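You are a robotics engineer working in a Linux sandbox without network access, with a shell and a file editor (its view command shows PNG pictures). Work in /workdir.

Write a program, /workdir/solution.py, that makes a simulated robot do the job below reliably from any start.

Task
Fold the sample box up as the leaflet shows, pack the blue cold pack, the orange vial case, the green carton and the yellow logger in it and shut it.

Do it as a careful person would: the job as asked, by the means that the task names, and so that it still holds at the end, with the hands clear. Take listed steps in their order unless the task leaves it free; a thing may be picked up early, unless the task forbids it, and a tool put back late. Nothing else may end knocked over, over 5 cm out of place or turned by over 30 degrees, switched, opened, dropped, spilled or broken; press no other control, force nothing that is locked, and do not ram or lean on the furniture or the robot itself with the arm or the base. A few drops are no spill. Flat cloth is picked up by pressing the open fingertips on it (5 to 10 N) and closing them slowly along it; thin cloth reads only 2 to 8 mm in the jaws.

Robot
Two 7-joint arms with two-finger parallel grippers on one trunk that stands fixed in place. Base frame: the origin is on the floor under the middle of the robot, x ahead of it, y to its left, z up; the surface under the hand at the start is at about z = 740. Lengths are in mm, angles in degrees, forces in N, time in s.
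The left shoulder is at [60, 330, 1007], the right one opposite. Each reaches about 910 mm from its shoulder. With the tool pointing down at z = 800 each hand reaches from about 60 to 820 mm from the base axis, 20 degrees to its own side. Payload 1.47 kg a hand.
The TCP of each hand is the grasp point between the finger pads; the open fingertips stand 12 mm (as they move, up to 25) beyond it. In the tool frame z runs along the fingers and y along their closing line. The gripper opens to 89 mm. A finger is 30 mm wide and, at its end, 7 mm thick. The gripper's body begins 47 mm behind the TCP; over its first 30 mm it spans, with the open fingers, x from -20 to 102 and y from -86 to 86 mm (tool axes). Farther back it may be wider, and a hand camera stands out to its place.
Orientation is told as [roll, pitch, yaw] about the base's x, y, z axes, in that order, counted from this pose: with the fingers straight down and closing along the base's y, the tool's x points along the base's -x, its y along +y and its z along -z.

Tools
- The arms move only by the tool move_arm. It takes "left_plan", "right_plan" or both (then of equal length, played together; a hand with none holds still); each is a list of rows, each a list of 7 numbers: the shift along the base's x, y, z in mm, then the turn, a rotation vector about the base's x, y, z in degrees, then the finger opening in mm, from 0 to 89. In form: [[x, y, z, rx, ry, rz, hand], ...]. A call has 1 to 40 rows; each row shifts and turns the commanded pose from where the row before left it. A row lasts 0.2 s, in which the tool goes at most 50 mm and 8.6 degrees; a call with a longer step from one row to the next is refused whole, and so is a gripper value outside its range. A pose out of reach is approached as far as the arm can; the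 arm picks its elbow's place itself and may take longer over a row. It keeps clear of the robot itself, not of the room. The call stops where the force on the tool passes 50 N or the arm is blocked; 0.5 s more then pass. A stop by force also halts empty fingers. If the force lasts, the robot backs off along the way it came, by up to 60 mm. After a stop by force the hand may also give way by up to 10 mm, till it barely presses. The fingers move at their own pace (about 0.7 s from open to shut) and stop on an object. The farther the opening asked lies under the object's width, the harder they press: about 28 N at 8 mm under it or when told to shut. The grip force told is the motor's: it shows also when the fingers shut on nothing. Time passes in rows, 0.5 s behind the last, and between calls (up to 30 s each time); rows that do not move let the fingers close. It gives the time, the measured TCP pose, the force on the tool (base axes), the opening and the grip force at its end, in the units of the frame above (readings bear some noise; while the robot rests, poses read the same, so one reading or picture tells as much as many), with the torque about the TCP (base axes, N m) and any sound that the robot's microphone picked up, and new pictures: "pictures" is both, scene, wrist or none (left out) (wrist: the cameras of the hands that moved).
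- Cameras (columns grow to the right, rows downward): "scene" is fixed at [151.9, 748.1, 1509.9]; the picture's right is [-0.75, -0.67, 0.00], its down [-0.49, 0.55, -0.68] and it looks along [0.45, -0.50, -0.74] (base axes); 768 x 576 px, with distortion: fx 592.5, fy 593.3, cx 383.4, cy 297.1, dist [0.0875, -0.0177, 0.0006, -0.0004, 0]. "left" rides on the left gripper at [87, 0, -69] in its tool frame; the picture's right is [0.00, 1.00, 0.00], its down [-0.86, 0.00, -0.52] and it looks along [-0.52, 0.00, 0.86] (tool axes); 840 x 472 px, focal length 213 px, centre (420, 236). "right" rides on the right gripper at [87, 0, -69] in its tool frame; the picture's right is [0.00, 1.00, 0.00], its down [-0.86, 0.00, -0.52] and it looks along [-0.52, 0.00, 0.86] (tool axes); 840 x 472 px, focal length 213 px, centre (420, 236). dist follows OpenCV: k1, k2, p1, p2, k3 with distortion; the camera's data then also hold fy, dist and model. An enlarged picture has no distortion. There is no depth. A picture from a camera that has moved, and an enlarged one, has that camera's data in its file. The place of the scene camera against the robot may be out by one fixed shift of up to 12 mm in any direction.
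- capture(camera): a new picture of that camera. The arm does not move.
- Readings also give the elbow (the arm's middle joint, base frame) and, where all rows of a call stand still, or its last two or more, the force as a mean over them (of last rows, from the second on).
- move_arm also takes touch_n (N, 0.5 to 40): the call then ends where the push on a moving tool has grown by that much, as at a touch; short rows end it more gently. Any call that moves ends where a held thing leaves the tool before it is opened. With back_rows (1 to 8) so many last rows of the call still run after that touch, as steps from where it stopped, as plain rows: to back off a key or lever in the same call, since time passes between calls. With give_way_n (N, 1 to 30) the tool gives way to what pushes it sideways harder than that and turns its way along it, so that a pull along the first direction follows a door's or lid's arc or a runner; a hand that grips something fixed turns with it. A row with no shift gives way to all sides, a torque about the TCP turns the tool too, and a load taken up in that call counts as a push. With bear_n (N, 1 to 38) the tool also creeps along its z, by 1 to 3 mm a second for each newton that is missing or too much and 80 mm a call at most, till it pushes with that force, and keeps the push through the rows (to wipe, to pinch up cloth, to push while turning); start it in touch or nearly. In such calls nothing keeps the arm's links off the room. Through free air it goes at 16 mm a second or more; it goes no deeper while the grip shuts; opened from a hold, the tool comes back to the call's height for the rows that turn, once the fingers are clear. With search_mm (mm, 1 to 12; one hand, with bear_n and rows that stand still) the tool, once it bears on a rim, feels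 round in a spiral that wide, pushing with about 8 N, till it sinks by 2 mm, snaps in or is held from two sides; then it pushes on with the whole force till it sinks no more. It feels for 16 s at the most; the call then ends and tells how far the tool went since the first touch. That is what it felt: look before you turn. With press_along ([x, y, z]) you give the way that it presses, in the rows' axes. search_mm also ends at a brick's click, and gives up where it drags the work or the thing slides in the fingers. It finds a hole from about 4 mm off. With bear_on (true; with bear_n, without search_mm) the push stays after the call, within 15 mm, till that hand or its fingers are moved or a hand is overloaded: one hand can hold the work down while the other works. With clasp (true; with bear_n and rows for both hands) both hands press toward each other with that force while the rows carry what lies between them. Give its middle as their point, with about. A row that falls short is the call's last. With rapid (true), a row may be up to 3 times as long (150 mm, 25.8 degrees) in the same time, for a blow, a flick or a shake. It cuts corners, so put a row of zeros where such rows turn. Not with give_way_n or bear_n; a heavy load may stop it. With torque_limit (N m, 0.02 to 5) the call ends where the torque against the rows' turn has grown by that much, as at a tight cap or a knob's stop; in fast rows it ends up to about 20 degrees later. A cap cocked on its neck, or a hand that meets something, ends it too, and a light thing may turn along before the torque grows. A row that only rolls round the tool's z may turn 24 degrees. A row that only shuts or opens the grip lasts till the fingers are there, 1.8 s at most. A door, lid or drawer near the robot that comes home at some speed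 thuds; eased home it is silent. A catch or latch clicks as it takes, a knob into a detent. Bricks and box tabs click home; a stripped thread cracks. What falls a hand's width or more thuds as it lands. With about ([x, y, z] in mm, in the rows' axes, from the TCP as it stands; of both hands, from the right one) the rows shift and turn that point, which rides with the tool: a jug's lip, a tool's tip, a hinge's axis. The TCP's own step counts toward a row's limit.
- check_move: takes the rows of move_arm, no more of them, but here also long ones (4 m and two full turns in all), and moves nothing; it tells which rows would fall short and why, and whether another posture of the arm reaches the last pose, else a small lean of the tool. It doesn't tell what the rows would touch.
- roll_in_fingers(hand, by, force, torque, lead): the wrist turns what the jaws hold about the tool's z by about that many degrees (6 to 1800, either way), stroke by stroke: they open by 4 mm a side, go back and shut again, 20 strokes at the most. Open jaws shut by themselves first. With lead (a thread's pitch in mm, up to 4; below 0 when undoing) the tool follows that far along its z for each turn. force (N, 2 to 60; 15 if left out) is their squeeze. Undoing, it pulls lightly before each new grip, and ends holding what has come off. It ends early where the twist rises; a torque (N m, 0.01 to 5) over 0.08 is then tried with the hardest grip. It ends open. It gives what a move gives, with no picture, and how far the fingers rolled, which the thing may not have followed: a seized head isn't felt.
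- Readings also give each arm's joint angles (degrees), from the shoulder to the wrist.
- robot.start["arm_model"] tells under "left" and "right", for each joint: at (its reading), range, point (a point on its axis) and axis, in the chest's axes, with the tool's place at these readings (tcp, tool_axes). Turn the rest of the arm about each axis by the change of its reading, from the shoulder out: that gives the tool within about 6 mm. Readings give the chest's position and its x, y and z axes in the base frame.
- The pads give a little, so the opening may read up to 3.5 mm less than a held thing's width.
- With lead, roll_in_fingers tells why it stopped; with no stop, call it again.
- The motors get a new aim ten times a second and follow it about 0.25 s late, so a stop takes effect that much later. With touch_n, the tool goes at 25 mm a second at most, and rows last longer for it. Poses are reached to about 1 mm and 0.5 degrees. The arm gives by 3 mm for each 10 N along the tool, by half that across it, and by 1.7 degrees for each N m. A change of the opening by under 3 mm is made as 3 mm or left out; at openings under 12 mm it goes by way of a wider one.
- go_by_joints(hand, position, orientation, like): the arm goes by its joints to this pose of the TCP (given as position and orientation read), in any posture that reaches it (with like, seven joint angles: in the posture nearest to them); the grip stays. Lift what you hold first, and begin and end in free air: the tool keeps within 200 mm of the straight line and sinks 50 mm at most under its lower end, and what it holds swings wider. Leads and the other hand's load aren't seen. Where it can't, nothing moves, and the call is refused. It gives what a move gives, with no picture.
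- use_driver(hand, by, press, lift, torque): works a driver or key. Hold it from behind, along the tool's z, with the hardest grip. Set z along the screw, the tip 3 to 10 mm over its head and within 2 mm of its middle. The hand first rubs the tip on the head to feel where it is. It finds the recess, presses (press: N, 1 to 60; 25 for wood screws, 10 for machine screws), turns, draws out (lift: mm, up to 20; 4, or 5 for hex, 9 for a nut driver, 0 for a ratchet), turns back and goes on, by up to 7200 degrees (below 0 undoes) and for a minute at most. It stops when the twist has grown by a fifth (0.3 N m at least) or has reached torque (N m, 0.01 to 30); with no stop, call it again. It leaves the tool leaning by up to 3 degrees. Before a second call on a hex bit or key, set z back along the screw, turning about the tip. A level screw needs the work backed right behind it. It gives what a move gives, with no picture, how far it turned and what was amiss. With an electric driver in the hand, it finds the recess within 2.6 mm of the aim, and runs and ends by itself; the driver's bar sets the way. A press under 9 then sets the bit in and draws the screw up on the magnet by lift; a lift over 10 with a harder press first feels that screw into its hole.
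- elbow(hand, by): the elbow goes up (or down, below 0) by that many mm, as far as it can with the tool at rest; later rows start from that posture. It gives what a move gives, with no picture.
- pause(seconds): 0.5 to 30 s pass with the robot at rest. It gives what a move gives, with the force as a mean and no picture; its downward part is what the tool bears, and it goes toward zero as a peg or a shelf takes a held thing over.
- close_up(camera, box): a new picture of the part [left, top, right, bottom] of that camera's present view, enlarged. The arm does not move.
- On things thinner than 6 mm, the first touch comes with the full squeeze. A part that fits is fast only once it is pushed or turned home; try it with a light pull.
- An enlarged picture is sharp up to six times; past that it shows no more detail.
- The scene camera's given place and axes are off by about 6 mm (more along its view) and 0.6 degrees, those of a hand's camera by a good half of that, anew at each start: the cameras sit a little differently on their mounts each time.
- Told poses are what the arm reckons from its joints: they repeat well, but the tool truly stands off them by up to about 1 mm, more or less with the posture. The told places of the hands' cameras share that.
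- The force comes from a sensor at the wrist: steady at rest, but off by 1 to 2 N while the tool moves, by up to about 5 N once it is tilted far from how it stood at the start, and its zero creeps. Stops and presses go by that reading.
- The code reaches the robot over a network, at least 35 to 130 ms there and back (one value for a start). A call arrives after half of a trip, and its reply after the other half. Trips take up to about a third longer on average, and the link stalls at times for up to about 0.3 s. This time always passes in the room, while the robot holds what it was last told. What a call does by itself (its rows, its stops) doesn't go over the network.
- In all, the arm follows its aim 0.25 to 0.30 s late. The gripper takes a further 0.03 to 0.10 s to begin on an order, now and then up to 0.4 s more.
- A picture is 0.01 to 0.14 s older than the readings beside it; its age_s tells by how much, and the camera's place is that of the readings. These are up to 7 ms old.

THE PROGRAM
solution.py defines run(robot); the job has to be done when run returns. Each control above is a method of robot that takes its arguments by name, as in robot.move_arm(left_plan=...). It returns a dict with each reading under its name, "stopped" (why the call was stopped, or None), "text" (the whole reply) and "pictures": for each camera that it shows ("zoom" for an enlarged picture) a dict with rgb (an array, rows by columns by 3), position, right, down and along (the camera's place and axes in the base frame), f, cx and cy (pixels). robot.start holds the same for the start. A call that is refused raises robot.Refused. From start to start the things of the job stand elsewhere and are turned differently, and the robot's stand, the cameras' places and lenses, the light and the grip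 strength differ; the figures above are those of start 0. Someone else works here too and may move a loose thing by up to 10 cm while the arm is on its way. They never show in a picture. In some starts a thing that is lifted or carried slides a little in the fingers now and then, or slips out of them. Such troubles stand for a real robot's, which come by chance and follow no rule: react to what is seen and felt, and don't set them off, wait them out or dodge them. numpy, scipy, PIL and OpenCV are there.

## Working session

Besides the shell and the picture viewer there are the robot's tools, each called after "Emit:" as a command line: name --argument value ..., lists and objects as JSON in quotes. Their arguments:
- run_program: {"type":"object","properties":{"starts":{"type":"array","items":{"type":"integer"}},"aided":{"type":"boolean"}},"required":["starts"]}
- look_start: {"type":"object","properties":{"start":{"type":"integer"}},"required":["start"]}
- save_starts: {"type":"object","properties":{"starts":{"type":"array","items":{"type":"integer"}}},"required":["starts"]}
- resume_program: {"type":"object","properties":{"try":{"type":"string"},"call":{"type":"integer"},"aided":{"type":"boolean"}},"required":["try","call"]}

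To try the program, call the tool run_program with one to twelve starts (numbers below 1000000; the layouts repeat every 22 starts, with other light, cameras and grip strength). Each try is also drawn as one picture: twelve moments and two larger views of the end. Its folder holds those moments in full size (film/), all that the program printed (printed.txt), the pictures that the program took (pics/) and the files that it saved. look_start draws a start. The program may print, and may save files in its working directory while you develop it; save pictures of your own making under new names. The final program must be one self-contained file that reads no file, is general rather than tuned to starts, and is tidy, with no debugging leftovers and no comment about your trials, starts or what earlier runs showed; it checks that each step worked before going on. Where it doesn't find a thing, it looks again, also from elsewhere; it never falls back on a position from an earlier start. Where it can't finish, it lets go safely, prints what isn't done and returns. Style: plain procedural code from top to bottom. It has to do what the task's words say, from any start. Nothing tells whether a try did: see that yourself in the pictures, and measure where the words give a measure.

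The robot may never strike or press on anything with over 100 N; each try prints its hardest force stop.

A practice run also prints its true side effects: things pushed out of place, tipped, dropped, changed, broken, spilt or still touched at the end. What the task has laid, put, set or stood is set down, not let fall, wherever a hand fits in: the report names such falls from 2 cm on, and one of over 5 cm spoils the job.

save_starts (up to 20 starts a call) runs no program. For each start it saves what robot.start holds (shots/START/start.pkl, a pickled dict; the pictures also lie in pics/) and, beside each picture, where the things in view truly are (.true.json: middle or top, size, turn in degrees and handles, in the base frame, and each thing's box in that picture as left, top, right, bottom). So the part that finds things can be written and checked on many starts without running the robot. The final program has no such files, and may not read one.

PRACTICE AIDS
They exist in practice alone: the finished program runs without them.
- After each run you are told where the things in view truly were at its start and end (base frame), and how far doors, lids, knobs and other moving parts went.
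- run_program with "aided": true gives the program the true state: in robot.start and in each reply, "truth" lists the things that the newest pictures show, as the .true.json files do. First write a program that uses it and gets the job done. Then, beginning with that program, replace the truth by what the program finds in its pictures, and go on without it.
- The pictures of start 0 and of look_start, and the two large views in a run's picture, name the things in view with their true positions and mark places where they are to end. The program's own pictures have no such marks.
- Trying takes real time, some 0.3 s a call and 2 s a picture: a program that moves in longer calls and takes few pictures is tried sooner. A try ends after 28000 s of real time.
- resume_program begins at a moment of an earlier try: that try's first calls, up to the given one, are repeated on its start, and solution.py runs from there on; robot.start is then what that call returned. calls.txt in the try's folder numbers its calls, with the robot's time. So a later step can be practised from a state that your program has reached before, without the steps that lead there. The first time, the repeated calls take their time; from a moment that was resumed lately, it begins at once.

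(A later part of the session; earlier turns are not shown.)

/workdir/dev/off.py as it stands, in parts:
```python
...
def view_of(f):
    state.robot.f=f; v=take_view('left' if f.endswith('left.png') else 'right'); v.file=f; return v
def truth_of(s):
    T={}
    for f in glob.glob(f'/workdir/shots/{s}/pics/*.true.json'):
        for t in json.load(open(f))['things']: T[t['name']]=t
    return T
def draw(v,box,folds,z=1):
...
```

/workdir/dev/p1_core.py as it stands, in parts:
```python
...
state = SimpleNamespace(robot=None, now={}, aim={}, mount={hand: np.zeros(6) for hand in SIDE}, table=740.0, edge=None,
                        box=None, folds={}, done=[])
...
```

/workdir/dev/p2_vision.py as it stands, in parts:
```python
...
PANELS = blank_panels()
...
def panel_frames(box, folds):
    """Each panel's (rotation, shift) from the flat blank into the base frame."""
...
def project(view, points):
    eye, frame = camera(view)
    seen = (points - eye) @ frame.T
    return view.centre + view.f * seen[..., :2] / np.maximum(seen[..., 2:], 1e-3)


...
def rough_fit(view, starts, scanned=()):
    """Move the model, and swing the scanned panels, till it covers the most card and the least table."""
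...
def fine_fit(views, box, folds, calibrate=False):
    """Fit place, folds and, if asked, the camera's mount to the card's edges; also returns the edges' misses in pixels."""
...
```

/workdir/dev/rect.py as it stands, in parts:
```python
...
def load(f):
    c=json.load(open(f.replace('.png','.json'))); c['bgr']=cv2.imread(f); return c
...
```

```bash
cd /workdir; cat dev/p1_core.py; cat dev/p2_vision.py
```

```text
"""Fold the sample box, pack its four things and shut it.

Box frame: u across the blank, v toward the lid, z up from the table; origin in the middle of the base.
A pose is (x, y, z, yaw, lean_x, lean_y, opening); the lean tells where the wrist stands off the vertical.
"""
from types import SimpleNamespace

import cv2
import numpy as np
from scipy.optimize import least_squares
from scipy.spatial.transform import Rotation

DOWN = np.diag([-1.0, 1.0, -1.0])
SIDE = {"left": 1, "right": -1}
SHOULDER = {"left": np.array([60.0, 330.0]), "right": np.array([60.0, -330.0])}

state = SimpleNamespace(robot=None, now={}, aim={}, mount={hand: np.zeros(6) for hand in SIDE}, table=740.0, edge=None,
                        box=None, folds={}, done=[])


class Failed(Exception):
    """A step could not be done."""


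# ---------------------------------------------------------------- geometry

def turn(x, y, z):
    return Rotation.from_rotvec([x, y, z], degrees=True).as_matrix()


def unit(angle):
    return np.array([np.cos(np.radians(angle)), np.sin(np.radians(angle))])


def heading(vector):
    return np.degrees(np.arctan2(vector[1], vector[0]))


def wrap(angle, period=360):
    return (angle + period / 2) % period - period / 2


def axes(pose):
    return turn(-pose[5], pose[4], 0) @ turn(0, 0, pose[3]) @ DOWN


def tip_length(opening):
    return np.interp(opening, [0, 20, 45, 60, 70, 89], [25, 25, 23, 20.5, 18, 12])


def tip_pose(point, yaw, opening, lean=(0, 0), finger=None):
    """Pose with the fingertips' middle at point, or the pad edge of the finger lying toward `finger`."""
    pose = np.array([0, 0, 0, yaw, *lean, opening], float)
    tool = axes(pose)
    across = 0 if finger is None else np.sign(tool[:2, 1] @ finger) * opening / 2
    pose[:3] = point - tool @ [0, across, tip_length(opening)]
    return pose


def box_axes():
    return turn(0, 0, state.box[2])


def box_point(u, v, z):
    return np.array([*state.box[:2], state.table]) + box_axes() @ [u, v, z]


def box_pose(point, yaw, opening, lean=(0, 0), finger=None):
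    """tip_pose with everything given in the box frame."""
    flat = box_axes()[:2, :2]
    return tip_pose(box_point(*point), yaw + state.box[2], opening, flat @ lean,
                    None if finger is None else flat @ finger)


def shifted(pose, x=0.0, y=0.0, z=0.0):
    return pose + [x, y, z, 0, 0, 0, 0]


def opened(pose, opening):
    return np.array([*pose[:6], opening])


# ---------------------------------------------------------------- moving

def note(reply):
    state.now.update(reply)
    return reply


def measured(hand):
    """The hand's pose as read; its yaw is counted on as the wrist is wound."""
    position = np.array(state.now[hand + "_position"])
    tool = Rotation.from_euler("xyz", state.now[hand + "_orientation"], degrees=True).as_matrix()
    lean = np.degrees(np.arccos(min(1, tool[2, 2]))) * unit(heading(tool[:2, 2]))
    yaw = heading((turn(lean[1], -lean[0], 0) @ tool)[:2, 0])
    wound = SIDE[hand] * (state.now[hand + "_joint angles"][6] + 180) + heading(position[:2] - SHOULDER[hand])
    opening = state.aim[hand][6] if hand in state.aim else round(state.now[hand + "_grip_width"])
    return np.array([*position, wound + wrap(yaw - wound), *lean, opening])


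def force(hand):
    return np.array(state.now[hand + "_ft_force"])


def move(hand, *poses, step=45.0, loaded=False, still=0, **options):
    """Go through the poses; returns why the arm stopped early, if it did.

    With loaded, the way starts at the last aim, so that a push is kept up.
    """
    last = state.aim[hand] if loaded else measured(hand)
    rows = []
    for pose in poses:
        change = pose - last
        swing = abs(change[3]) + np.hypot(*change[4:6])
        count = int(max(1, np.ceil(np.linalg.norm(change[:3]) / step), np.ceil(swing / 8)))
        for goal in np.linspace(last, pose, count + 1)[1:]:
            spin = Rotation.from_matrix(axes(goal) @ axes(last).T).as_rotvec(degrees=True)
            rows.append([*map(float, goal[:3] - last[:3]), *map(float, spin), float(pose[6])])
            last = goal
    rows += [[0.0] * 6 + [float(last[6])]] * still
    state.aim[hand] = last
    for first in range(0, len(rows), 40):
        reply = note(state.robot.move_arm(**{hand + "_plan": rows[first:first + 40]}, **options))
        if reply["stopped"]:
            state.aim[hand] = measured(hand)
            return reply["stopped"]
    return None


def touch(hand, way, newtons=2.0, step=1.5):
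    """Creep along way until the tool meets something; tells whether it did."""
    return move(hand, shifted(measured(hand), *way), step=step, touch_n=newtons) is not None


def grip(hand, opening, loaded=False):
    move(hand, opened(state.aim[hand] if loaded else measured(hand), opening), loaded=loaded)


def rise(hand, height):
    pose = measured(hand)
    if pose[2] < state.table + height:
        move(hand, shifted(pose, z=state.table + height - pose[2]))


def travel(hand, pose, height=110.0):
    """Go up, over and down to the pose."""
    start = measured(hand)
    top = max(state.table + height, min(start[2], pose[2]))
    way = [shifted(start, z=top - start[2])] if start[2] < top else []
    way += [shifted(pose, z=top - pose[2])] if pose[2] < top else []
    if move(hand, *way, pose):
        raise Failed("the %s arm was stopped on its way" % hand)


def unfold_arm(hand, pose):
    """Bring the arm to a pose in free air, elbow up and in line with the hand."""
    bearing = heading(pose[:2] - SHOULDER[hand])
    like = [-SIDE[hand] * bearing, 20, 0, 100, 0, 60, SIDE[hand] * (pose[3] - bearing) - 180]
    orientation = Rotation.from_matrix(axes(pose) @ DOWN).as_euler("xyz", degrees=True)
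    note(state.robot.go_by_joints(hand=hand, position=pose[:3].tolist(), orientation=orientation.tolist(),
                                  like=[float(angle) for angle in like]))
    state.aim[hand] = measured(hand)


def wait(seconds):
    note(state.robot.pause(seconds=seconds))


# ---------------------------------------------------------------- the blank and the things

def blank_panels():
    """name: (parent, a point of the crease, the way out from the crease, outline), all in the flat blank."""
    def strip(v0, half0, v1, half1):
        return [(-half0, v0), (half0, v0), (half1, v1), (-half1, v1)]

    panels = {"base": (None, (0, 0), (0, 1), strip(-81.5, 101.5, 81.5, 101.5)),
              "front wall": ("base", (0, -81.5), (0, -1), strip(-81.5, 103, -134.5, 103)),
              "wall top": ("front wall", (0, -134.5), (0, -1), strip(-134.5, 103, -141.5, 103)),
              "inner wall": ("wall top", (0, -141.5), (0, -1), strip(-141.5, 98.5, -191, 95.5)),
              "back wall": ("base", (0, 81.5), (0, 1), strip(81.5, 101.5, 134.5, 101.5)),
              "lid": ("back wall", (0, 134.5), (0, 1), strip(134.5, 97, 288, 97)),
              "flap": ("lid", (0, 288), (0, 1), strip(288, 92, 331, 80))}
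    side = np.array([(101.5, -76.5), (154.3, -76.5), (154.3, 76.5), (101.5, 76.5)])
    ear = np.array([(104.5, 76.5), (152, 76.5), (152, 115), (142, 134.5), (104.5, 134.5)])
    wing = np.array([(97, 145), (118, 156), (132, 171), (140.5, 192), (140.5, 264), (97, 281)])
    for sign, name in FLANK.items():
        panels[name + " side"] = ("base", (101.5 * sign, 0), (sign, 0), side * [sign, 1])
        panels[name + " wing"] = ("lid", (97 * sign, 0), (sign, 0), wing * [sign, 1])
        for end, which in END.items():
            panels["%s %s ear" % (name, which)] = (name + " side", (0, 78 * end), (0, end), ear * [sign, end])
    return {name: SimpleNamespace(parent=parent, crease=np.array([*crease, 0.0]), axis=np.cross([*out, 0], [0, 0, 1]),
                                  outline=np.c_[outline, np.zeros(len(outline))])
            for name, (parent, crease, out, outline) in panels.items()}


def thing(name, size, place, squeeze, colour):
    """colour tells from log(red / green) and log(blue / green) which pixels may show the thing."""
    return SimpleNamespace(name=name, size=np.array(size, float), place=np.array(place, float), squeeze=squeeze,
                           colour=colour, at=None)


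FLANK, END = {-1: "near", 1: "far"}, {-1: "front", 1: "back"}
PANELS = blank_panels()
THINGS = [thing("blue cold pack", (85, 50, 20), (-41, 30), 7, lambda red, blue: blue - red > 0.4),
          thing("orange vial case", (80, 40, 22), (43, -28), 7, lambda red, blue: (red > 0.4) & (red > -0.7 * blue)),
          thing("green carton", (75, 35, 22), (-42, -31), 4, lambda red, blue: (red < -0.33) & (blue < -0.15)),
          thing("yellow logger", (62, 34, 18), (45, 35), 7, lambda red, blue: (red > -0.05) & (blue + red < -0.42))]


def panel_frames(box, folds):
    """Each panel's (rotation, shift) from the flat blank into the base frame."""
    frames = {None: (turn(0, 0, box[2]), np.array([*box[:2], state.table + 1.5]))}
    for name, part in PANELS.items():
        rotation, shift = frames[part.parent]
        if folds.get(name):
            fold = turn(*(part.axis * folds[name]))
            rotation, shift = rotation @ fold, shift + rotation @ (part.crease - fold @ part.crease)
        frames[name] = rotation, shift
    return frames


# ---------------------------------------------------------------- pictures

MAP_CORNER, MAP_SIZE = np.array([100.0, -700.0]), np.array([900, 1500])


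def take_view(hand):
    """A new picture of the hand's camera as colour ratios, balanced on the green of the table."""
    picture = note(state.robot.capture(camera=hand))["pictures"][hand]
    rgb = cv2.GaussianBlur(picture["rgb"].astype(np.float32), (0, 0), 0.7) + 3
    red, blue, lit = np.log(rgb[..., 0] / rgb[..., 1]), np.log(rgb[..., 2] / rgb[..., 1]), rgb.max(axis=2) > 45
    greenish = lit & (red < -0.1) & (red > -0.32) & (blue < -0.03)
    if greenish.mean() > 0.02:
        red, blue = red - np.median(red[greenish]) - 0.19, blue - np.median(blue[greenish]) - 0.18
    return SimpleNamespace(hand=hand, red=red, blue=blue, lit=lit, tan=red - 0.5 * blue,
                           table=lit & (abs(red + 0.19) < 0.09) & (abs(blue + 0.18) < 0.1),
                           eye=np.array(picture["position"], float), f=picture["f"],
                           axes=np.array([picture[key] for key in ("right", "down", "along")], float),
                           centre=np.array([picture["cx"], picture["cy"]]))


def camera(view):
    """Place and axes of the view's camera, put right by what is known of its mount."""
    mount = state.mount[view.hand]
    return view.eye + mount[:3] @ view.axes, turn(*mount[3:]) @ view.axes


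def project(view, points):
    eye, frame = camera(view)
    seen = (points - eye) @ frame.T
    return view.centre + view.f * seen[..., :2] / np.maximum(seen[..., 2:], 1e-3)


def on_plane(view, pixels, height=0.0):
    """Where the pixels' rays meet a level plane that high above the table."""
    eye, frame = camera(view)
    rays = (pixels - view.centre) / view.f @ frame[:2] + frame[2]
    return eye[:2] + rays[..., :2] * (state.table + height - eye[2]) / np.minimum(rays[..., 2:], -1e-3)


def sample(image, pixels):
    pixels = np.clip(pixels, -9, 9999).astype(np.float32)
    return cv2.remap(image.astype(np.float32), pixels[..., 0], pixels[..., 1], cv2.INTER_LINEAR)


def from_above(view, image, cell):
    """The image laid on the table, as a map with x down its rows."""
    x, y = np.mgrid[:MAP_SIZE[0]:cell, :MAP_SIZE[1]:cell] + MAP_CORNER[:, None, None]
    return sample(image, project(view, np.dstack([x, y, np.full_like(x, state.table)])))


def card_shadow(view, box, folds, cell):
    """Map of the part of the table that the card hides from the camera."""
    eye = camera(view)[0]
    mask = np.zeros(-(-MAP_SIZE // cell), np.uint8)
    frames = panel_frames(box, folds)
    for name, part in PANELS.items():
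        rays = part.outline @ frames[name][0].T + frames[name][1] - eye
        spots = eye[:2] + rays[:, :2] * (state.table + 1.5 - eye[2]) / np.minimum(rays[:, 2:], -20)
        cv2.fillConvexPoly(mask, np.round((spots - MAP_CORNER)[:, ::-1] * 16 / cell).astype(np.int32), 1, shift=4)
    return mask


# ---------------------------------------------------------------- finding the box

def rough_fit(view, starts, scanned=()):
    """Move the model, and swing the scanned panels, till it covers the most card and the least table."""
    evidence = from_above(view, (view.lit & (view.tan > 0.24)) - 1.5 * view.table, 3)

    def score(box, folds):
        return cv2.mean(evidence * card_shadow(view, box, folds, 3))[0]

    def climb(box, folds):
        best = score(box, folds)
        for step in (32, 16, 8, 4, 2):
            while True:
                near = [box + step * sign * way for way in np.diag([1, 1, 0.25]) for sign in (1, -1)]
                scores = [score(other, folds) for other in near]
                if max(scores) <= best + 1e-5:
                    break
                best, box = max(scores), near[int(np.argmax(scores))]
        return best, box

    folds = dict(state.folds)
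    for _ in range(2 if scanned else 1):
        starts = [max((climb(np.array(start, float), folds) for start in starts), key=lambda found: found[0])[1]]
        for name in scanned:
            angles = sorted(range(0, 130, 4), key=lambda angle: abs(angle - state.folds[name]))
            scores = np.array([score(starts[0], {**folds, name: angle}) for angle in angles])
            folds[name] = angles[int(np.argmax(scores > scores.max() - 2e-5))]
    return starts[0], folds


def outline_matches(view, box, folds, reach):
    """For points on the model's silhouette, the card's edge within `reach` pixels across it.

    Returns {panel: (points in the flat blank, edge pixels, edge normals)}.
    """
    frames, mask = panel_frames(box, folds), card_shadow(view, box, folds, 1)
    offsets = np.arange(-reach - 3, reach + 3.1, 0.5)
    matches = {}
    for name, part in PANELS.items():
        def pixels(points):
            return project(view, points @ frames[name][0].T + frames[name][1])

        sides = [np.linspace(a, b, 2 + int(np.linalg.norm(b - a) / 4))
                 for a, b in zip(part.outline, np.roll(part.outline, 1, axis=0))]
        points = np.vstack([side[1:-1] for side in sides])
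        along = pixels(np.vstack([side[2:] for side in sides])) - pixels(points)
        normals = along[:, ::-1] * [1, -1] / np.maximum(np.linalg.norm(along, axis=1), 1e-9)[:, None]
        for_out = np.sum(normals * (pixels(points) - pixels(0.9 * points + 0.1 * part.outline.mean(axis=0))), axis=1)
        normals *= np.sign(for_out)[:, None]
        points[:, 2] = 1.5 * np.sign(np.sum(normals * (pixels(points + [0, 0, 1]) - pixels(points)), axis=1))
        line = pixels(points)[:, None] + offsets[:, None] * normals[:, None]
        outside = on_plane(view, pixels(points) + 3 * normals, 1.5) - MAP_CORNER
        tan, lit = sample(view.tan, line), sample(view.lit, line)
        drop = np.maximum(tan[:, 4:-8] - tan[:, 8:-4], 0) * (tan[:, :-12] > 0.24) * (tan[:, 12:] < 0.14) * (lit[:, 12:] > 0.9)
        weight = drop ** 4 * (abs(np.arange(drop.shape[1]) - np.argmax(drop, axis=1)[:, None]) <= 3)
        found = (drop.max(axis=1) > 0.1) & (sample(mask, outside[:, None, ::-1])[:, 0] < 0.5)
        if found.any():
            across = weight[found] @ offsets[6:-6] / weight[found].sum(axis=1)
            matches[name] = points[found], pixels(points[found]) + across[:, None] * normals[found], normals[found]
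    return matches


def fine_fit(views, box, folds, calibrate=False):
    """Fit place, folds and, if asked, the camera's mount to the card's edges; also returns the edges' misses in pixels."""
    names = [name for name in folds if folds[name]]
    hand = views[0].hand
    prior = np.array([*box, *[folds[name] for name in names], *(np.zeros(6) if calibrate else [])])
    slack = np.array([50, 50, 20] + [4] * len(names) + ([3, 3, 3, 0.4, 0.4, 0.4] if calibrate else []))

    def unpack(values):
        if calibrate:
            state.mount[hand] = values[-6:]
        return values[:3], {**folds, **dict(zip(names, values[3:]))}

    def misses(values):
        frames = panel_frames(*unpack(values))
        gaps = [np.sum((project(view, points @ frames[name][0].T + frames[name][1]) - edge) * normals, axis=1)
                for view, found in zip(views, matches) for name, (points, edge, normals) in found.items()]
        return np.concatenate([*gaps, (values - prior) / slack])

    values = prior
    for reach in (9, 5, 3):
        matches = [outline_matches(view, *unpack(values), reach) for view in views]
        values = least_squares(misses, values, loss="cauchy", f_scale=reach / 4, x_scale=slack, max_nfev=15).x
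    gaps = misses(values)[:-len(prior)]
    return *unpack(values), gaps


def box_agrees(view, box, folds, gaps):
    """Whether enough edge was matched and no table shows where the model has card."""
    inside = cv2.erode(card_shadow(view, box, folds, 3), np.ones((5, 5))) > 0
    bare = from_above(view, view.table, 3)[inside].sum() * 9
    return np.sum(abs(gaps) < 1.2) > max(50, 0.7 * len(gaps)) and bare < 400
```

```bash
cd /workdir; cat dev/p3_steps.py; cat dev/p4_pack.py; cat dev/p5_lid.py; cat dev/dbg.py; cat dev/e_lid033.py
```

```text
# ---------------------------------------------------------------- folding

ACROSS, ALONG = np.array([1.0, 0.0]), np.array([0.0, 1.0])
CAMERA_OUT = {"left": 270, "right": -270}
OTHER = {"left": "right", "right": "left"}
PRESS = dict(bear_n=34, bear_on=True, press_along=[0, 0, -1])
GIVE = 0.6  # mm that a fingertip yields sideways for each newton


def hold(hand, v, lean=25, opening=50):
    """Press the card on the table with both fingertips, leaning away from the other hand."""
    travel(hand, box_pose((0, v, 22), CAMERA_OUT[hand], opening, lean * SIDE[hand] * ALONG), height=130)
    if not touch(hand, (0, 0, -24), 4):
        raise Failed("the card was not felt under the holding hand")
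    state.unloaded = force(hand)
    move(hand, still=5, **PRESS)


def brace(hand, push):
    """Let the holding hand lean against a coming sideways push (base axes, N)."""
    missing = push[:2] - (force(hand) - state.unloaded)[:2]
    move(hand, shifted(state.aim[hand], *(-0.7 * missing)), loaded=True, step=2.5, still=2, **PRESS)


def flap(name, crease, inward, length, yaw, neck=0.0):
    """A panel to fold; a neck is a strip between two creases that fold alike."""
    return SimpleNamespace(name=name, crease=np.array(crease, float), inward=np.array(inward, float),
                           length=length, yaw=yaw, neck=neck)


def flap_pose(part, out, z, opening, tilt):
    """Pose with the working pad's edge `out` mm outside the crease and z above the table."""
    return box_pose((*(part.crease - out * part.inward), z), part.yaw, opening, -tilt * part.inward, -part.inward)


def flap_contact(part, angle):
    """Where the pad's edge stands (out, z) to hold the flap at that angle."""
    cos, sin = unit(angle)
    out, z = part.neck * unit(angle / 2)
    below = np.interp(angle, [45, 90], [10, 14])
    if angle <= 90:
        return out + part.length * cos + 1.5 * sin - 1.5, max(1.0, z + part.length * sin - below)
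    radius = part.length - below
    return out + radius * cos + 1.5 * sin, z + 1.5 + radius * sin - 1.5 * cos


def pry(hand, part):
    """Lift a flat flap by the pad's friction on its edge, far enough for it to stay off the table."""
    length = part.neck + part.length
    for attempt in range(6):
        squeeze = 12.0 + attempt
        inward = box_axes() @ [*part.inward, 0]
        brace(OTHER[hand], 5 * inward)
        travel(hand, flap_pose(part, length + 6, 90, 89, 3), height=100)
        look_at_box(hand)
        move(hand, flap_pose(part, length + 6, 6, 89, 3))
        touch(hand, (0, 0, -10), 3)
        low = max(measured(hand)[2], flap_pose(part, 0, 0.4 + 0.4 * (attempt % 3), 89, 3)[2])
        way = [flap_pose(part, out, 0, 89, 3) for out in (length + 6, length, length - 5)]
        for pose, z in zip(way, (low, low, low - 1)):
            pose[2] = z
        free = force(hand)
        move(hand, *way, step=3, still=3)
        push = (free - force(hand)) @ inward
        show('edge', hand, -part.inward)
        if push < 2:
            continue
        start, radius = shifted(state.aim[hand], *(GIVE * (squeeze - push) * inward)), length - GIVE * squeeze
        arc = [shifted(start, *(radius * (1 - cos) * inward + [0, 0, (radius + 3) * sin]))
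               for cos, sin in map(unit, np.linspace(0, 44, 9))]
        move(hand, arc[0], *arc, loaded=True, still=3)
        show('top', hand, -part.inward)
        push = (free - force(hand)) @ inward
        move(hand, shifted(state.aim[hand], *(-34 * inward)), loaded=True, step=12)
        if push > 2:
            return
    raise Failed("the %s would not come off the table" % part.name)


def fold_over(hand, part, angle, seconds, press=0.0):
    """Push a flap that stands off the table over to the angle and keep it there, so that the crease sets."""
    angles = np.linspace(10, angle, int(angle / 6))
    way = [flap_pose(part, *flap_contact(part, a), 60 if a < 70 else 30, 5) for a in angles]
    outside = part.neck + part.length + 8
    move(hand, flap_pose(part, outside, 30, 60, 5), flap_pose(part, outside, 1.5, 60, 5),
         *way, shifted(way[-1], z=-press), still=2)
    show('over', hand, -part.inward)
    wait(seconds)
    back = [pose for pose, a in zip(way, angles) if a >= 0.5 * angle][::-2]
    move(hand, *back, shifted(back[-1], z=60), loaded=True)


def raise_side(sign):
    part = flap("side wall", (101.5 * sign, 25), -sign * ACROSS, 52.8, 270)
    pry("left", part)
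    fold_over("left", part, 163, 10)
    look_at_box("left")
    show('side done', 'left')


def carry_box(hand, *places):
    """Slide the box, held by a wall, through the places (x, y, yaw)."""
    start, was = measured(hand), state.box
    way = []
    for place in places:
        for x, y, yaw in np.linspace(state.box, place, 2 + int(abs(place[2] - state.box[2]) / 4))[1:]:
            offset = turn(0, 0, yaw - was[2])[:2, :2] @ (start[:2] - was[:2])
            way.append(np.array([*(offset + [x, y]), start[2] + 1.5, start[3] + yaw - was[2], 0, 0, 0]))
        state.box = np.array(place, float)
    if move(hand, *way, step=20):
        raise Failed("the box met something while it was slid")


def fold_ear(hand, sign, gap=20.0, seconds=3):
    """Sweep an ear round its crease with the inner finger, then squeeze it toward its wall.

    The left hand does the back ears and the right hand the front ears.
    """
    end = SIDE[hand]

    def pose(u, v, opening, z=14.0):
        return box_pose((sign * u, end * v, z), CAMERA_OUT[hand], opening, 15 * end * ALONG, -sign * ACROSS)

    way = []
    for fold in np.linspace(0, 120, 11):
        cos, sin = unit(fold)
        u = 102.5 - 34 * sin + np.interp(fold, [0, 70, 110], [14, 7, -3])
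        way.append(pose(u, 78 + 34 * cos + 15 * sin, max(20, 5 * np.ceil((126 - u) / 5))))
    squeeze = [pose(103 - opening, v, opening) for opening, v in ((32, 58), (gap + 4, 52), (gap, 50))]
    travel(hand, pose(140, 112, 20, 75), height=110)
    move(hand, pose(140, 112, 20), *way, *squeeze, still=2)
    show('ear', hand, -sign * ACROSS)
    wait(seconds)
    clear = pose(70, 98, 60)
    move(hand, way[-1], way[-3], clear, shifted(clear, z=80), loaded=True)


def raise_front_wall():
    part = flap("front wall", (0, -81.5), ALONG, 109.5, -180)
    pry("right", part)
    fold_over("right", part, 92, 10)


def roll_inner_wall():
    """The leading finger rolls the inner wall over the ears, the other backs the front wall; both press the tabs home."""
    part = flap("front wall", (0, -81.5), ALONG, 109.5, -180)
    outline = np.array([[0, 0], [7, 0], [13, 11]]) @ turn(0, 0, 25)[:2, :2].T

    def leading(crease, angle, radius):
        along, normal = unit(180 - angle), unit(270 - angle)
        v, z = crease + radius * along + (1.5 + np.max(-outline @ normal)) * normal
        return box_pose((0, v, z), -180, 55, -25 * ALONG, ALONG)

    rising = [leading(np.array([-81.5, 1.5]), angle, 92) for angle in np.linspace(35, 90, 8)]
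    curling = [leading(np.array([-80.0, 54.5]), angle, 39) for angle in np.linspace(100, 180, 9)]
    behind = shifted(rising[0], *(box_axes() @ [0, -25, 0]))
    travel("right", behind, height=150)
    move("right", *rising)
    snap('right'); show('risen', 'right', ALONG)
    for k in (0, 3, 6):
        move("right", *curling[k:k + 3], loaded=True)
        show('curl', 'right', ALONG)
    zoom((0, -80, 30), 100)
    for z, opening, tilt in ((36, 45, 25), (33, 41, 12), (31, 36, 0), (23, 30, 0), (22, 22, 0), (22, 14, 0), (22, 0, 0)):
        move("right", flap_pose(part, 1.0 if opening else -3.5, z, opening, tilt), loaded=True, step=4)
        show('roll', 'right', -ALONG)
    zoom((0, -80, 30), 100)


# ---------------------------------------------------------------- packing

def thing(name, size, place, squeeze=6.0):
    return SimpleNamespace(name=name, size=np.array(size, float), place=np.array(place, float), squeeze=squeeze, at=None)


THINGS = [thing("blue cold pack", (85, 50, 20), (-41, 30)), thing("orange vial case", (80, 40, 22), (43, -28)),
          thing("green carton", (75, 35, 22), (-42, -31), squeeze=3.0), thing("yellow logger", (62, 34, 18), (45, 35))]


def pack(item):
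    width = item.size[1]
    x, y, angle = item.at
    yaw = wrap(angle, 180) - 180
    take = opened(tip_pose(np.array([x, y, state.table + 4]), yaw, width), width + 24)
    travel("right", shifted(take, z=70), height=130)
    snap("right")
    move("right", take)
    grip("right", width - item.squeeze)
    show('gripped', 'right'); log('   grip', state.now['right_grip_width'], state.now['right_finger_force'])
    above = box_pose((*item.place, 75), -180, width - item.squeeze)
    travel("right", above, height=110)
    snap("right")
    move("right", shifted(above, z=-58))
    touch("right", (0, 0, -14), 3)
    show('set', 'right')
    grip("right", width + 7)
    rise("right", 120)
    snap("right")
    log('   ', item.name, box_axes().T @ (np.array(TR[item.name]['centre']) - box_point(0, 0, 0)), TR[item.name]['yaw'])

# ---------------------------------------------------------------- the lid

def lid_point(total, radius, off=0.0):
    """(v, z) of a point on the lid, or `off` mm outside it, when the back wall and then the lid have turned by `total`."""
    hinge = np.array([81.5, 1.5]) + 53 * unit(min(total, 90))
    return hinge + radius * unit(total) + off * unit(total - 90)


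def hold_side_wall():
    travel("right", box_pose((-101.5, -30, 40), -270, 35, -45 * ALONG), height=130)
    grip("right", 0)


def let_go_side_wall():
    grip("right", 30)
    move("right", shifted(measured("right"), *(box_axes() @ [0, -70, 70])))


def raise_back_wall():
    def pose(total, opening):
        return box_pose((94, *lid_point(total, 100, -24)), 270, opening, (30 - total) * ALONG - 8 * ACROSS)

    hold_side_wall()
    travel("left", pose(0, 35), height=130)
    grip("left", 0)
    move("left", *[pose(total, 0) for total in np.linspace(0, 85, 18)], still=2)
    show('lifted', 'left')
    wait(5)
    move("left", *[pose(total, 0) for total in np.linspace(80, 40, 9)], loaded=True)
    grip("left", 35)
    move("left", shifted(measured("left"), *(-70 * axes(measured("left"))[:, 2])))
    rise("left", 260)
    let_go_side_wall()


def lid_pose(total):
    """The left hand pushing the lid; toward the end it turns so that its other finger backs the back wall."""
    if total < 145:
        v, z = lid_point(total, np.interp(total, [128, 145], [120, 80]), np.interp(total, [0, 50, 120, 145], [25, 15, 4, 1.5]))
        return box_pose((0, v, max(z, 22)), np.interp(total, [70, 120], [270, 180]), np.interp(total, [100, 125], [20, 89]),
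                        40 * ALONG, ACROSS - ALONG)
    behind = np.array([84.0, 42.0])
    points = np.array([lid_point(total, radius, 1.5) for radius in np.arange(60, 100, 0.2)]) - behind
    front = points[np.argmin(abs(np.linalg.norm(points, axis=1) - 89))]
    return box_pose((0, *behind), 180, 89, wrap(180 - heading(front)) * ALONG, ALONG)


def tuck_pose(v, z, lean):
    return box_pose((0, v, z), -270, 50, -lean * ALONG)

# ================================================================ DEV ONLY
import json
np.set_printoptions(precision=1, suppress=True, linewidth=200)
LOG = open('log.txt', 'w')
def log(*a): print(*a, file=LOG, flush=True)
TR = {}
NC = [0]
SAVED = open('looks.jsonl', 'w')
_note = note
def note(reply):
    NC[0] += 1
    for t in reply.get('truth', []) or []: TR[t['name']] = t
    for l in reply.get('text', '').split('\n'):
        if any(w in l.lower() for w in ('click', 'thud', 'sound', 'crack')): log('    SOUND', NC[0] - 1, l[:150])
    return _note(reply)
def short(n): return n[11:].replace('left ', 'L').replace('right ', 'R').replace('back ', 'b').replace('front ', 'f').replace('lid ', '').replace(' wall', '')
def tang(n): return TR['sample box ' + n]['now']
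def tbox():
    b = TR['sample box']; yaw = b['yaw']
    ax = [t['axis'] for n, t in TR.items() if n in [x['name'] for x in state.now.get('truth', [])] and n.endswith(('back wall', 'front wall', 'left side', 'right side'))]
    if ax: yaw += np.mean([wrap(heading(a) - yaw, 90) for a in ax]) * 0.7
    return np.array([*b['centre'][:2], yaw])
def tipb(h, finger=None):
    p = measured(h); p[6] = state.now[h + '_grip_width']; R = axes(p)
    a = 0 if finger is None else np.sign(R[:2, 1] @ (box_axes()[:2, :2] @ finger)) * p[6] / 2
    return box_axes().T @ (p[:3] + R @ [0, a, tip_length(p[6])] - box_point(0, 0, 0))
def show(tag, h=None, finger=None, J=False):
    fresh = [t for t in state.now.get('truth', [])]
    A = ' '.join(f"{short(t['name'])}={t['now']:.0f}" for t in sorted(fresh, key=lambda t: t['name']) if 'now' in t and abs(t['now']) > 0.5)
    b = [t for t in fresh if t['name'] == 'sample box']
    bb = f"box({b[0]['centre'][0]:.0f},{b[0]['centre'][1]:.0f},{b[0]['centre'][2]-741:.0f} y{b[0]['yaw']:.0f} t{b[0]['tilt']})" if b else ''
    s = ''
    if h: s = f"{h[0]} tip{tipb(h, finger)} F{box_axes().T @ force(h)} g{state.now[h+'_grip_width']:.0f}" + (str(np.array(state.now[h + '_joint angles']).round().astype(int)) if J else '')
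    log(f"#{NC[0]-1} t{state.now['t']:.0f}", tag, s, A, bb, ('STOP ' + state.now['stopped'][:70]) if state.now.get('stopped') else '')
def snap(cam):
    r = note(state.robot.capture(camera=cam))
    print(json.dumps(dict(call=NC[0] - 1, cam=cam, truth=r.get('truth'))), file=SAVED, flush=True)
    return r['pictures'][cam]
SC = []
def zoom(P=(0, 0, 20), r=130):
    if not SC: SC.append(state.robot.start['pictures'].get('scene') or snap('scene'))
    c = SC[0]; d = box_point(*P) - np.array(c['position']); z = d @ c['along']
    x = c['cx'] + c['f'] * (d @ c['right']) / z; y = c['cy'] + c['f'] * (d @ c['down']) / z; w = r * c['f'] / z
    note(state.robot.close_up(camera='scene', box=[int(max(0, x - w * 4 / 3)), int(max(0, y - w)), int(min(768, x + w * 4 / 3)), int(min(576, y + w))]))
def begin(robot):
    state.robot = robot; note(robot.start)
    for h in SIDE: state.aim[h] = measured(h)
    state.unloaded = np.zeros(3)
def look_at_box(hand):
    snap(hand); state.box = tbox()
def run(robot):
    begin(robot); look_at_box('right'); log(state.box)
    hold_side_wall()
    travel('left', shifted(lid_pose(15), y=70), height=240)
    move('left', *[lid_pose(t) for t in np.arange(15, 129, 4)], still=2); show('push', 'left', -ALONG, J=True)
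    let_go_side_wall(); look_at_box('right'); show('R off')
    move('left', *[lid_pose(t) for t in np.linspace(131, 160, 11)], still=2); look_at_box('right'); show('push', 'left', ALONG, J=True)
    travel('right', tuck_pose(-122, 72, 0), height=95); show('ready', 'right', J=True)
    zoom((0, -20, 60), 130)
    for v, z, lean in ((-105, 67, 0), (-93, 61, 5), (-80, 60, 14)):
        move('right', tuck_pose(v, z, lean), step=6, still=2); snap('right'); show('tuck', 'right')
    zoom((0, -20, 60), 130)
    move('left', *[lid_pose(t) for t in (162, 164, 166, 167)], still=2); snap('right'); show('push', 'left', ALONG)
    move('right', tuck_pose(-110, 70, 14), tuck_pose(-150, 100, 30)); snap('right'); show('R back', 'left', ALONG)
    move('left', *[lid_pose(t) for t in np.arange(170, 181, 2.5)], still=2); snap('right'); show('push', 'left', ALONG)
    move('left', still=6, bear_n=15, press_along=[0, 0, -1]); snap('right'); show('press', 'left', ALONG)
    wait(20)
    down = measured('left')
    for z in (10, 100):
        why = move('left', shifted(down, y=4, z=z), step=15, still=3); wait(1); snap('right'); show('up %d' % z, 'left')
    wait(20); snap('right'); show('later'); zoom((0, 0, 50), 130)
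```

```bash
cd /workdir; cat dev/off.py; cat tmp/t1.py; cat dev/mk.sh dev/last.sh dev/mont.py; cat dev/geo.py; ls shots/2 shots/2/pics; ls runs; ls runs/033*; nproc; free -g
```

```text
# offline harness: loads core+vision with a fake robot
import json,glob,time,cv2,numpy as np
np.set_printoptions(precision=1,suppress=True,linewidth=200)
exec(open('/workdir/dev/p1_core.py').read()+open('/workdir/dev/p2_vision.py').read())
class Fake:
    def capture(self,camera):
        c=json.load(open(self.f.replace('.png','.json'))); c['rgb']=cv2.imread(self.f)[...,::-1]; return dict(pictures={camera:c})
state.robot=Fake()
def view_of(f):
    state.robot.f=f; v=take_view('left' if f.endswith('left.png') else 'right'); v.file=f; return v
def truth_of(s):
    T={}
    for f in glob.glob(f'/workdir/shots/{s}/pics/*.true.json'):
        for t in json.load(open(f))['things']: T[t['name']]=t
    return T
def draw(v,box,folds,z=1):
    im=cv2.resize(cv2.imread(v.file),None,fx=z,fy=z,interpolation=cv2.INTER_CUBIC); fr=panel_frames(box,folds)
    for n,(pts,edge,nor) in outline_matches(v,box,folds,3).items():
        for e in edge: cv2.circle(im,tuple(((e+.5)*z-.5).round().astype(int).tolist()),1,(255,0,0),-1)
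    for n,p in PANELS.items():
        for a,b in zip(p.outline,np.roll(p.outline,1,0)):
            P=project(v,np.linspace(a,b,int(np.linalg.norm(b-a)/3)+2)@fr[n][0].T+fr[n][1])
            for q in ((P+.5)*z-.5).round():
                if 0<=q[0]<im.shape[1] and 0<=q[1]<im.shape[0]: im[int(q[1]),int(q[0])]=(0,0,255)
    return im
exec(open('/workdir/dev/off.py').read())
for s in list(range(20))+[22,23,24,25]:
    b=truth_of(s)['sample box']; o=f'{s:2d}'
    for cam in('left','right'):
        v=view_of(f'/workdir/shots/{s}/pics/000_{cam}.png'); t=time.time()
        state.folds={n:0 for n in PANELS}
        box,folds=rough_fit(v,[(570,170,a) for a in range(0,360,45)]); t1=time.time()-t
        box2,folds,g=fine_fit([v],box,folds)
        e=lambda q:np.r_[q[:2]-b['centre'][:2],wrap(q[2]-b['yaw'])]
        o+=f" | {e(box)} {e(box2)} n{len(g)} {np.mean(abs(g)<1.2):.2f} {box_agrees(v,box2,folds,g)} {t1:.1f} {time.time()-t-t1:.1f}s"
    print(o)
cd /workdir; cat dev/p1_core.py $(ls dev/p[2-9]_*.py 2>/dev/null) dev/dbg.py dev/e.py > solution.py; python3 -m py_compile solution.py; rm -rf __pycache__
d=$(ls -d /workdir/runs/* | tail -1); echo $d; sed -e 's/STOP stopped in row [0-9]* ([a-z]* hand): the force on the tool changed.*/TOUCH/' -e 's/  */ /g' $d/log.txt 2>/dev/null | cut -c1-220; grep -v '^truly' $d/printed.txt | tail -n 6 | cut -c1-300
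import sys,glob,cv2,numpy as np
d=sorted(glob.glob('/workdir/runs/*'))[-1] if sys.argv[1]=='last' else glob.glob(f'/workdir/runs/{sys.argv[1]}*')[0]
pat=sys.argv[2] if len(sys.argv)>2 else 'zoom'
fs=sorted(glob.glob(f'{d}/pics/*{pat}*.png'))
if len(sys.argv)>3: fs=eval('fs['+sys.argv[3]+']') if ':' in sys.argv[3] else [fs[int(i)] for i in sys.argv[3].split(',')]
n=len(fs); cols=1 if n==1 else 2 if n<=4 else 3 if n<=9 else 4
w=min(700,1400//cols)
ims=[]
for f in fs:
    m=cv2.imread(f); m=cv2.resize(m,(w,int(w*m.shape[0]/m.shape[1])),interpolation=cv2.INTER_AREA); cv2.putText(m,f.split('/')[-1][:-4],(3,14),0,.5,(0,0,255),1); ims.append(m)
h=max(m.shape[0] for m in ims); ims=[np.pad(m,((0,h-m.shape[0]),(0,0),(0,0))) for m in ims]
while len(ims)%cols: ims.append(ims[0]*0)
cv2.imwrite('/workdir/tmp/a.png',np.vstack([np.hstack(ims[i:i+cols]) for i in range(0,len(ims),cols)]))
import numpy as np, pickle
from scipy.spatial.transform import Rotation as Rot
from scipy.spatial import cKDTree
from scipy.optimize import least_squares
R0=np.diag([-1.,1,-1])
def rv(v): return Rot.from_rotvec(np.array(v,float),degrees=True).as_matrix()
def tool(yaw,lean=(0,0)): return rv([-lean[1],lean[0],0])@rv([0,0,yaw])@R0   # lean: where the wrist leans to (deg along x,y)
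def tipz(g): return float(np.interp(g,[0,20,45,60,70,89],[25,25,23,20.5,18,12]))
def boxpts(lo,hi,s=7):
    ax=[np.linspace(a,b,max(2,int((b-a)/s)+1)) for a,b in zip(lo,hi)]
    G=np.stack(np.meshgrid(*ax,indexing='ij'),-1).reshape(-1,3)
    return G[((G==lo)|(G==hi)).any(1)]
def hand(g):
    t=tipz(g); k=np.interp(g,[0,45,89],[52,70,86]); kz=np.interp(g,[0,45,89],[-45,-52,-70]); P=[]
    for s in(1,-1):
        f=[boxpts([-16,g/2,t-11],[16,g/2+7,t],4),boxpts([-16,g/2,t-48],[16,g/2+14,t-11],5),boxpts([-10,k-15,kz-10],[10,k,kz+8]),boxpts([-10,(k+g/2)/2-8,(kz+t-45)/2-5],[10,(k+g/2)/2+12,(kz+t-45)/2+10])]
        P+=[x*[1,s,1] for x in f]
    P+=[boxpts([-28,-52,-90],[28,52,-47]),boxpts([-37,-52,-155],[37,52,-90]),boxpts([-58,-25,-120],[-30,25,-82]),boxpts([74,-15,-98],[106,15,-65]),boxpts([35,-6,-128],[80,6,-90])]
    a=np.linspace(0,6.28,30)
    P+=[np.stack([47*np.cos(a),47*np.sin(a),z+0*a],1) for z in range(-290,-150,10)]
    return np.vstack(P)
def place(g,q,p,R): return (hand(g)-np.array(q,float))@R.T+np.array(p,float)
def dist(A,B): return cKDTree(A).query(B)[0].min()
M=pickle.load(open('/workdir/shots/0/start.pkl','rb'))['arm_model']
def fk(h,J):
    m=M[h]; R=np.eye(3); t=np.zeros(3); pts=[]
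    for i in range(7):
        a=np.array(m['axis'][i]);p=np.array(m['point'][i]); pts.append(R@p+t+[0,0,1007])
        Ri=rv(a/np.linalg.norm(a)*(J[i]-m['at'][i])); t=R@(p-Ri@p)+t; R=R@Ri
    return R@m['tcp']+t+[0,0,1007],R@np.array(m['tool_axes']).T,np.array(pts)
def ik(h,p,R,yaw):
    s=1 if h=='left' else -1; az=np.degrees(np.arctan2(p[1]-330*s,p[0]-60))
    J0=np.array([-s*az,20,0,100,0,60,(s*(yaw-az))%360-180])
    lo,hi=np.array(M[h]['range']).T
    def f(J):
        a,B,_=fk(h,J); return np.r_[a-p,Rot.from_matrix(B@R.T).as_rotvec()*300,0.02*J[2]]
    r=least_squares(f,np.clip(J0,lo+1,hi-1),bounds=(lo,hi)); return r.x.round(),np.linalg.norm(r.fun[:6]).round(1)
shots/2:
pics
start.pkl

shots/2/pics:
000_left.json
000_left.png
000_left.true.json
000_right.json
000_right.png
000_right.true.json
000_scene.json
000_scene.png
000_scene.true.json
002_start0
003_start0
005_start0
006_start0
007_start4
008_start4
009_start2
010_start2
011_start2
012_start2
013_start2
014_start2
015_start2
016_start2
017_start2
018_start2
019_start2
020_start2
021_start2
022_start2
023_start2
024_start2
025_start2
026_start2
027_start2
028_start2
029_start2
030_start2
031_start2
032_start2
033_start2
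calls.txt
film
film.png
log.txt
looks.jsonl
pics
printed.txt
solution.py
2
               total        used        free      shared  buff/cache   available
Mem:               3           0           3           0           0           3
Swap:              0           0           0
```

View /workdir/start0/pics/000_scene.png

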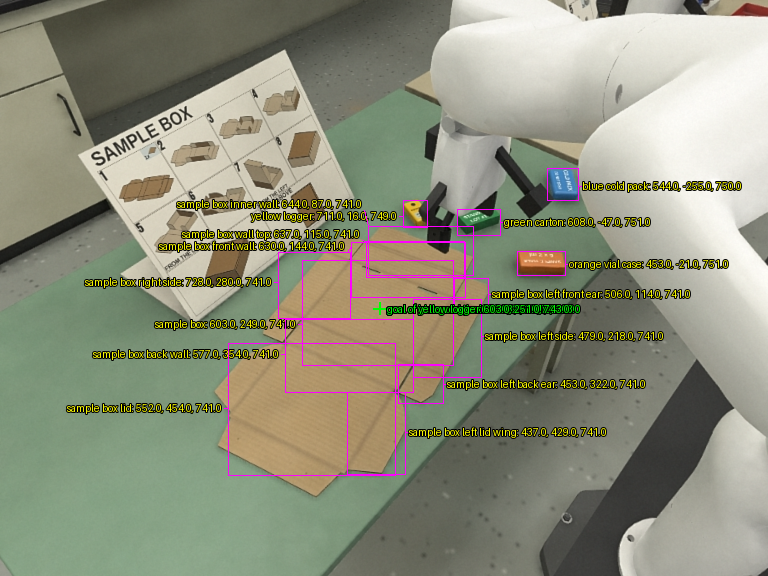

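View /workdir/start0/pics/000_left.png

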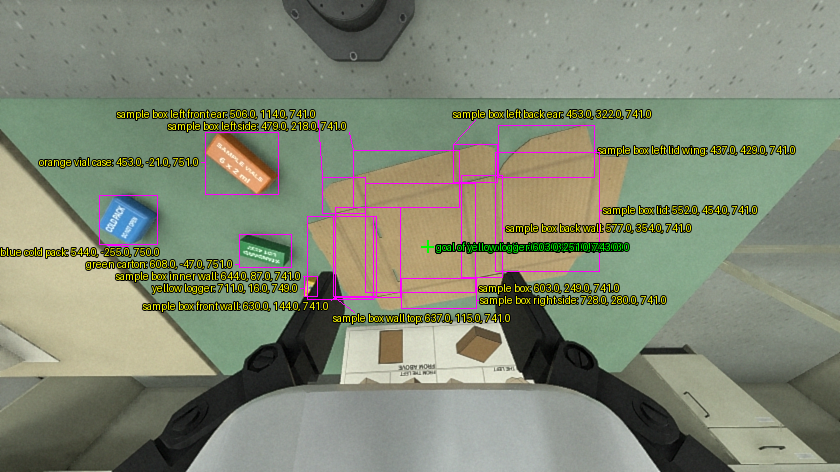

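```bash
cd /workdir; cat > tmp/t2.py <<'E'
exec(open('/workdir/dev/off.py').read())
import sys
s=int(sys.argv[1]); cam=sys.argv[2]
b=truth_of(s)['sample box']
v=view_of(f'/workdir/shots/{s}/pics/000_{cam}.png')
state.folds={n:0 for n in PANELS}
box,folds=rough_fit(v,[(570,170,a) for a in range(0,360,45)])
box2,folds,g=fine_fit([v],box,folds,True)
print(b, box, box2, state.mount, len(g), np.mean(abs(g)<1.2))
im=draw(v,box2,folds,3)
P=project(v,np.vstack([p.outline@panel_frames(box2,folds)[n][0].T+panel_frames(box2,folds)[n][1] for n,p in PANELS.items()]))
lo=np.maximum(P.min(0)-15,0).astype(int)*3; hi=(P.max(0)+15).astype(int)*3
cv2.imwrite('tmp/a.png',im[lo[1]:hi[1],lo[0]:hi[0]])
E
python3 tmp/t2.py 2 left; cat shots/2/pics/000_left.json; python3 -c "
import json
print(json.dumps(json.load(open('/workdir/shots/2/pics/000_left.true.json')))[:3000])"
```

```text
{'name': 'sample box', 'centre': [575.0, 99.0, 741.0], 'size': [203.0, 163.0, 3.0], 'yaw': 14.0, 'tilt': 0, 'foot_top_z': [740.0, 743.0], 'box': [328, 184, 447, 293]} [572.   98.   14.5] [576.9  96.9  14.5] {'left': array([ 0. , -0.8,  2.4,  0.7,  0.1,  0.1]), 'right': array([0., 0., 0., 0., 0., 0.])} 374 0.9010695187165776
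{"position": [351.8, 147.8, 1067.9], "right": [-0.0002, 1.0, 0.0019], "down": [0.857, -0.0008, 0.5154], "along": [0.5154, 0.0017, -0.857], "f": 212.6, "cx": 420.0, "cy": 236.0, "age_s": 0.037}{"time_s": 0.0, "things": [{"name": "sample box", "centre": [575.0, 99.0, 741.0], "size": [203.0, 163.0, 3.0], "yaw": 14.0, "tilt": 0, "foot_top_z": [740.0, 743.0], "box": [328, 184, 447, 293]}, {"name": "blue cold pack", "centre": [610.0, -240.0, 750.0], "size": [85.0, 50.0, 20.0], "yaw": -127.0, "tilt": 0, "foot_top_z": [740.0, 760.0], "box": [188, 246, 246, 285]}, {"name": "sample box inside", "top": [575.0, 101.0, 743.0], "size": [176.0, 126.0], "yaw": 14.0}, {"name": "orange vial case", "centre": [466.0, -117.0, 751.0], "size": [80.0, 40.0, 22.0], "yaw": 153.0, "tilt": 0, "foot_top_z": [740.0, 762.0], "box": [230, 164, 269, 221]}, {"name": "green carton", "centre": [722.0, -162.0, 751.0], "size": [75.0, 35.0, 22.0], "yaw": -172.0, "tilt": 0, "foot_top_z": [740.0, 762.0], "box": [259, 290, 294, 322]}, {"name": "yellow logger", "centre": [777.0, -251.0, 749.0], "size": [34.0, 62.0, 18.0], "yaw": -8.0, "tilt": 0, "foot_top_z": [740.0, 758.0], "box": [231, 314, 266, 330]}, {"name": "sample box left back ear", "centre": [425.0, 173.0, 741.0], "handles": [[430.0, 198.0, 741.0]], "moves": "turns", "axis": [0.97, 0.24, 0.0], "pivot": [432.0, 144.0, 741.0], "now": 0.0, "shut_open": [90.0, 0.0], "box": [413, 145, 459, 184]}, {"name": "sample box left side", "centre": [451.0, 69.0, 741.0], "moves": "turns", "axis": [-0.24, 0.97, 0.0], "pivot": [477.0, 75.0, 741.0], "now": 0.0, "shut_open": [90.0, 0.0], "box": [315, 151, 422, 208]}, {"name": "sample box back wall", "centre": [550.0, 204.0, 741.0], "moves": "turns", "axis": [0.97, 0.24, 0.0], "pivot": [556.0, 179.0, 741.0], "now": -0.0, "shut_open":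 [90.0, 0.0], "box": [424, 176, 474, 279]}, {"name": "sample box left lid wing", "centre": [410.0, 280.0, 741.0], "handles": [[391.0, 288.0, 741.0]], "moves": "turns", "axis": [-0.24, 0.97, 0.0], "pivot": [431.0, 281.0, 741.0], "now": 0.0, "shut_open": [90.0, 0.0], "box": [462, 125, 557, 178]}, {"name": "sample box lid", "centre": [525.0, 304.0, 741.0], "moves": "turns", "axis": [0.97, 0.24, 0.0], "pivot": [543.0, 230.0, 741.0], "now": -0.0, "shut_open": [90.0, 0.0], "box": [458, 153, 562, 272]}, {"name": "sample box left front ear", "centre": [477.0, -36.0, 741.0], "handles": [[493.0, -55.0, 741.0]], "moves": "turns", "axis": [-0.97, -0.24, 0.0], "pivot": [469.0, -7.0, 741.0], "now": -0.0, "shut_open": [90.0, 0.0], "box": [284, 179, 329, 215]}, {"name": "sample box front wall", "centre": [601.0, -6.0, 741.0], "moves": "turns", "axis": [-0.97, -0.24, 0.0], "pivot": [595.0, 20.0, 741.0], "now": -0.0, "shut_open": [90.0, 0.0], "box": [299, 208, 372, 298]}, {"name": "sample box wall top", "centre": [609.0, -35.0, 741.0], "moves": "turns", "axis": [-0.97, -0.24, 0.0], "pivot": [608.0, -31.0, 741.0], "now": -0.0, "shut_open": [90.0, 0.0], "box": [297, 217, 349, 297]}, {"name": "sample box right back ear", "centre": [674.0, 234.0, 741.0], "handles": [[664.0, 255.0, 741.0]], "moves": "turns", "axis": [0.97, 0.24, 0.0], "pivot": [682.0, 206.0, 741.0], "now": 0.0, "shu
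```

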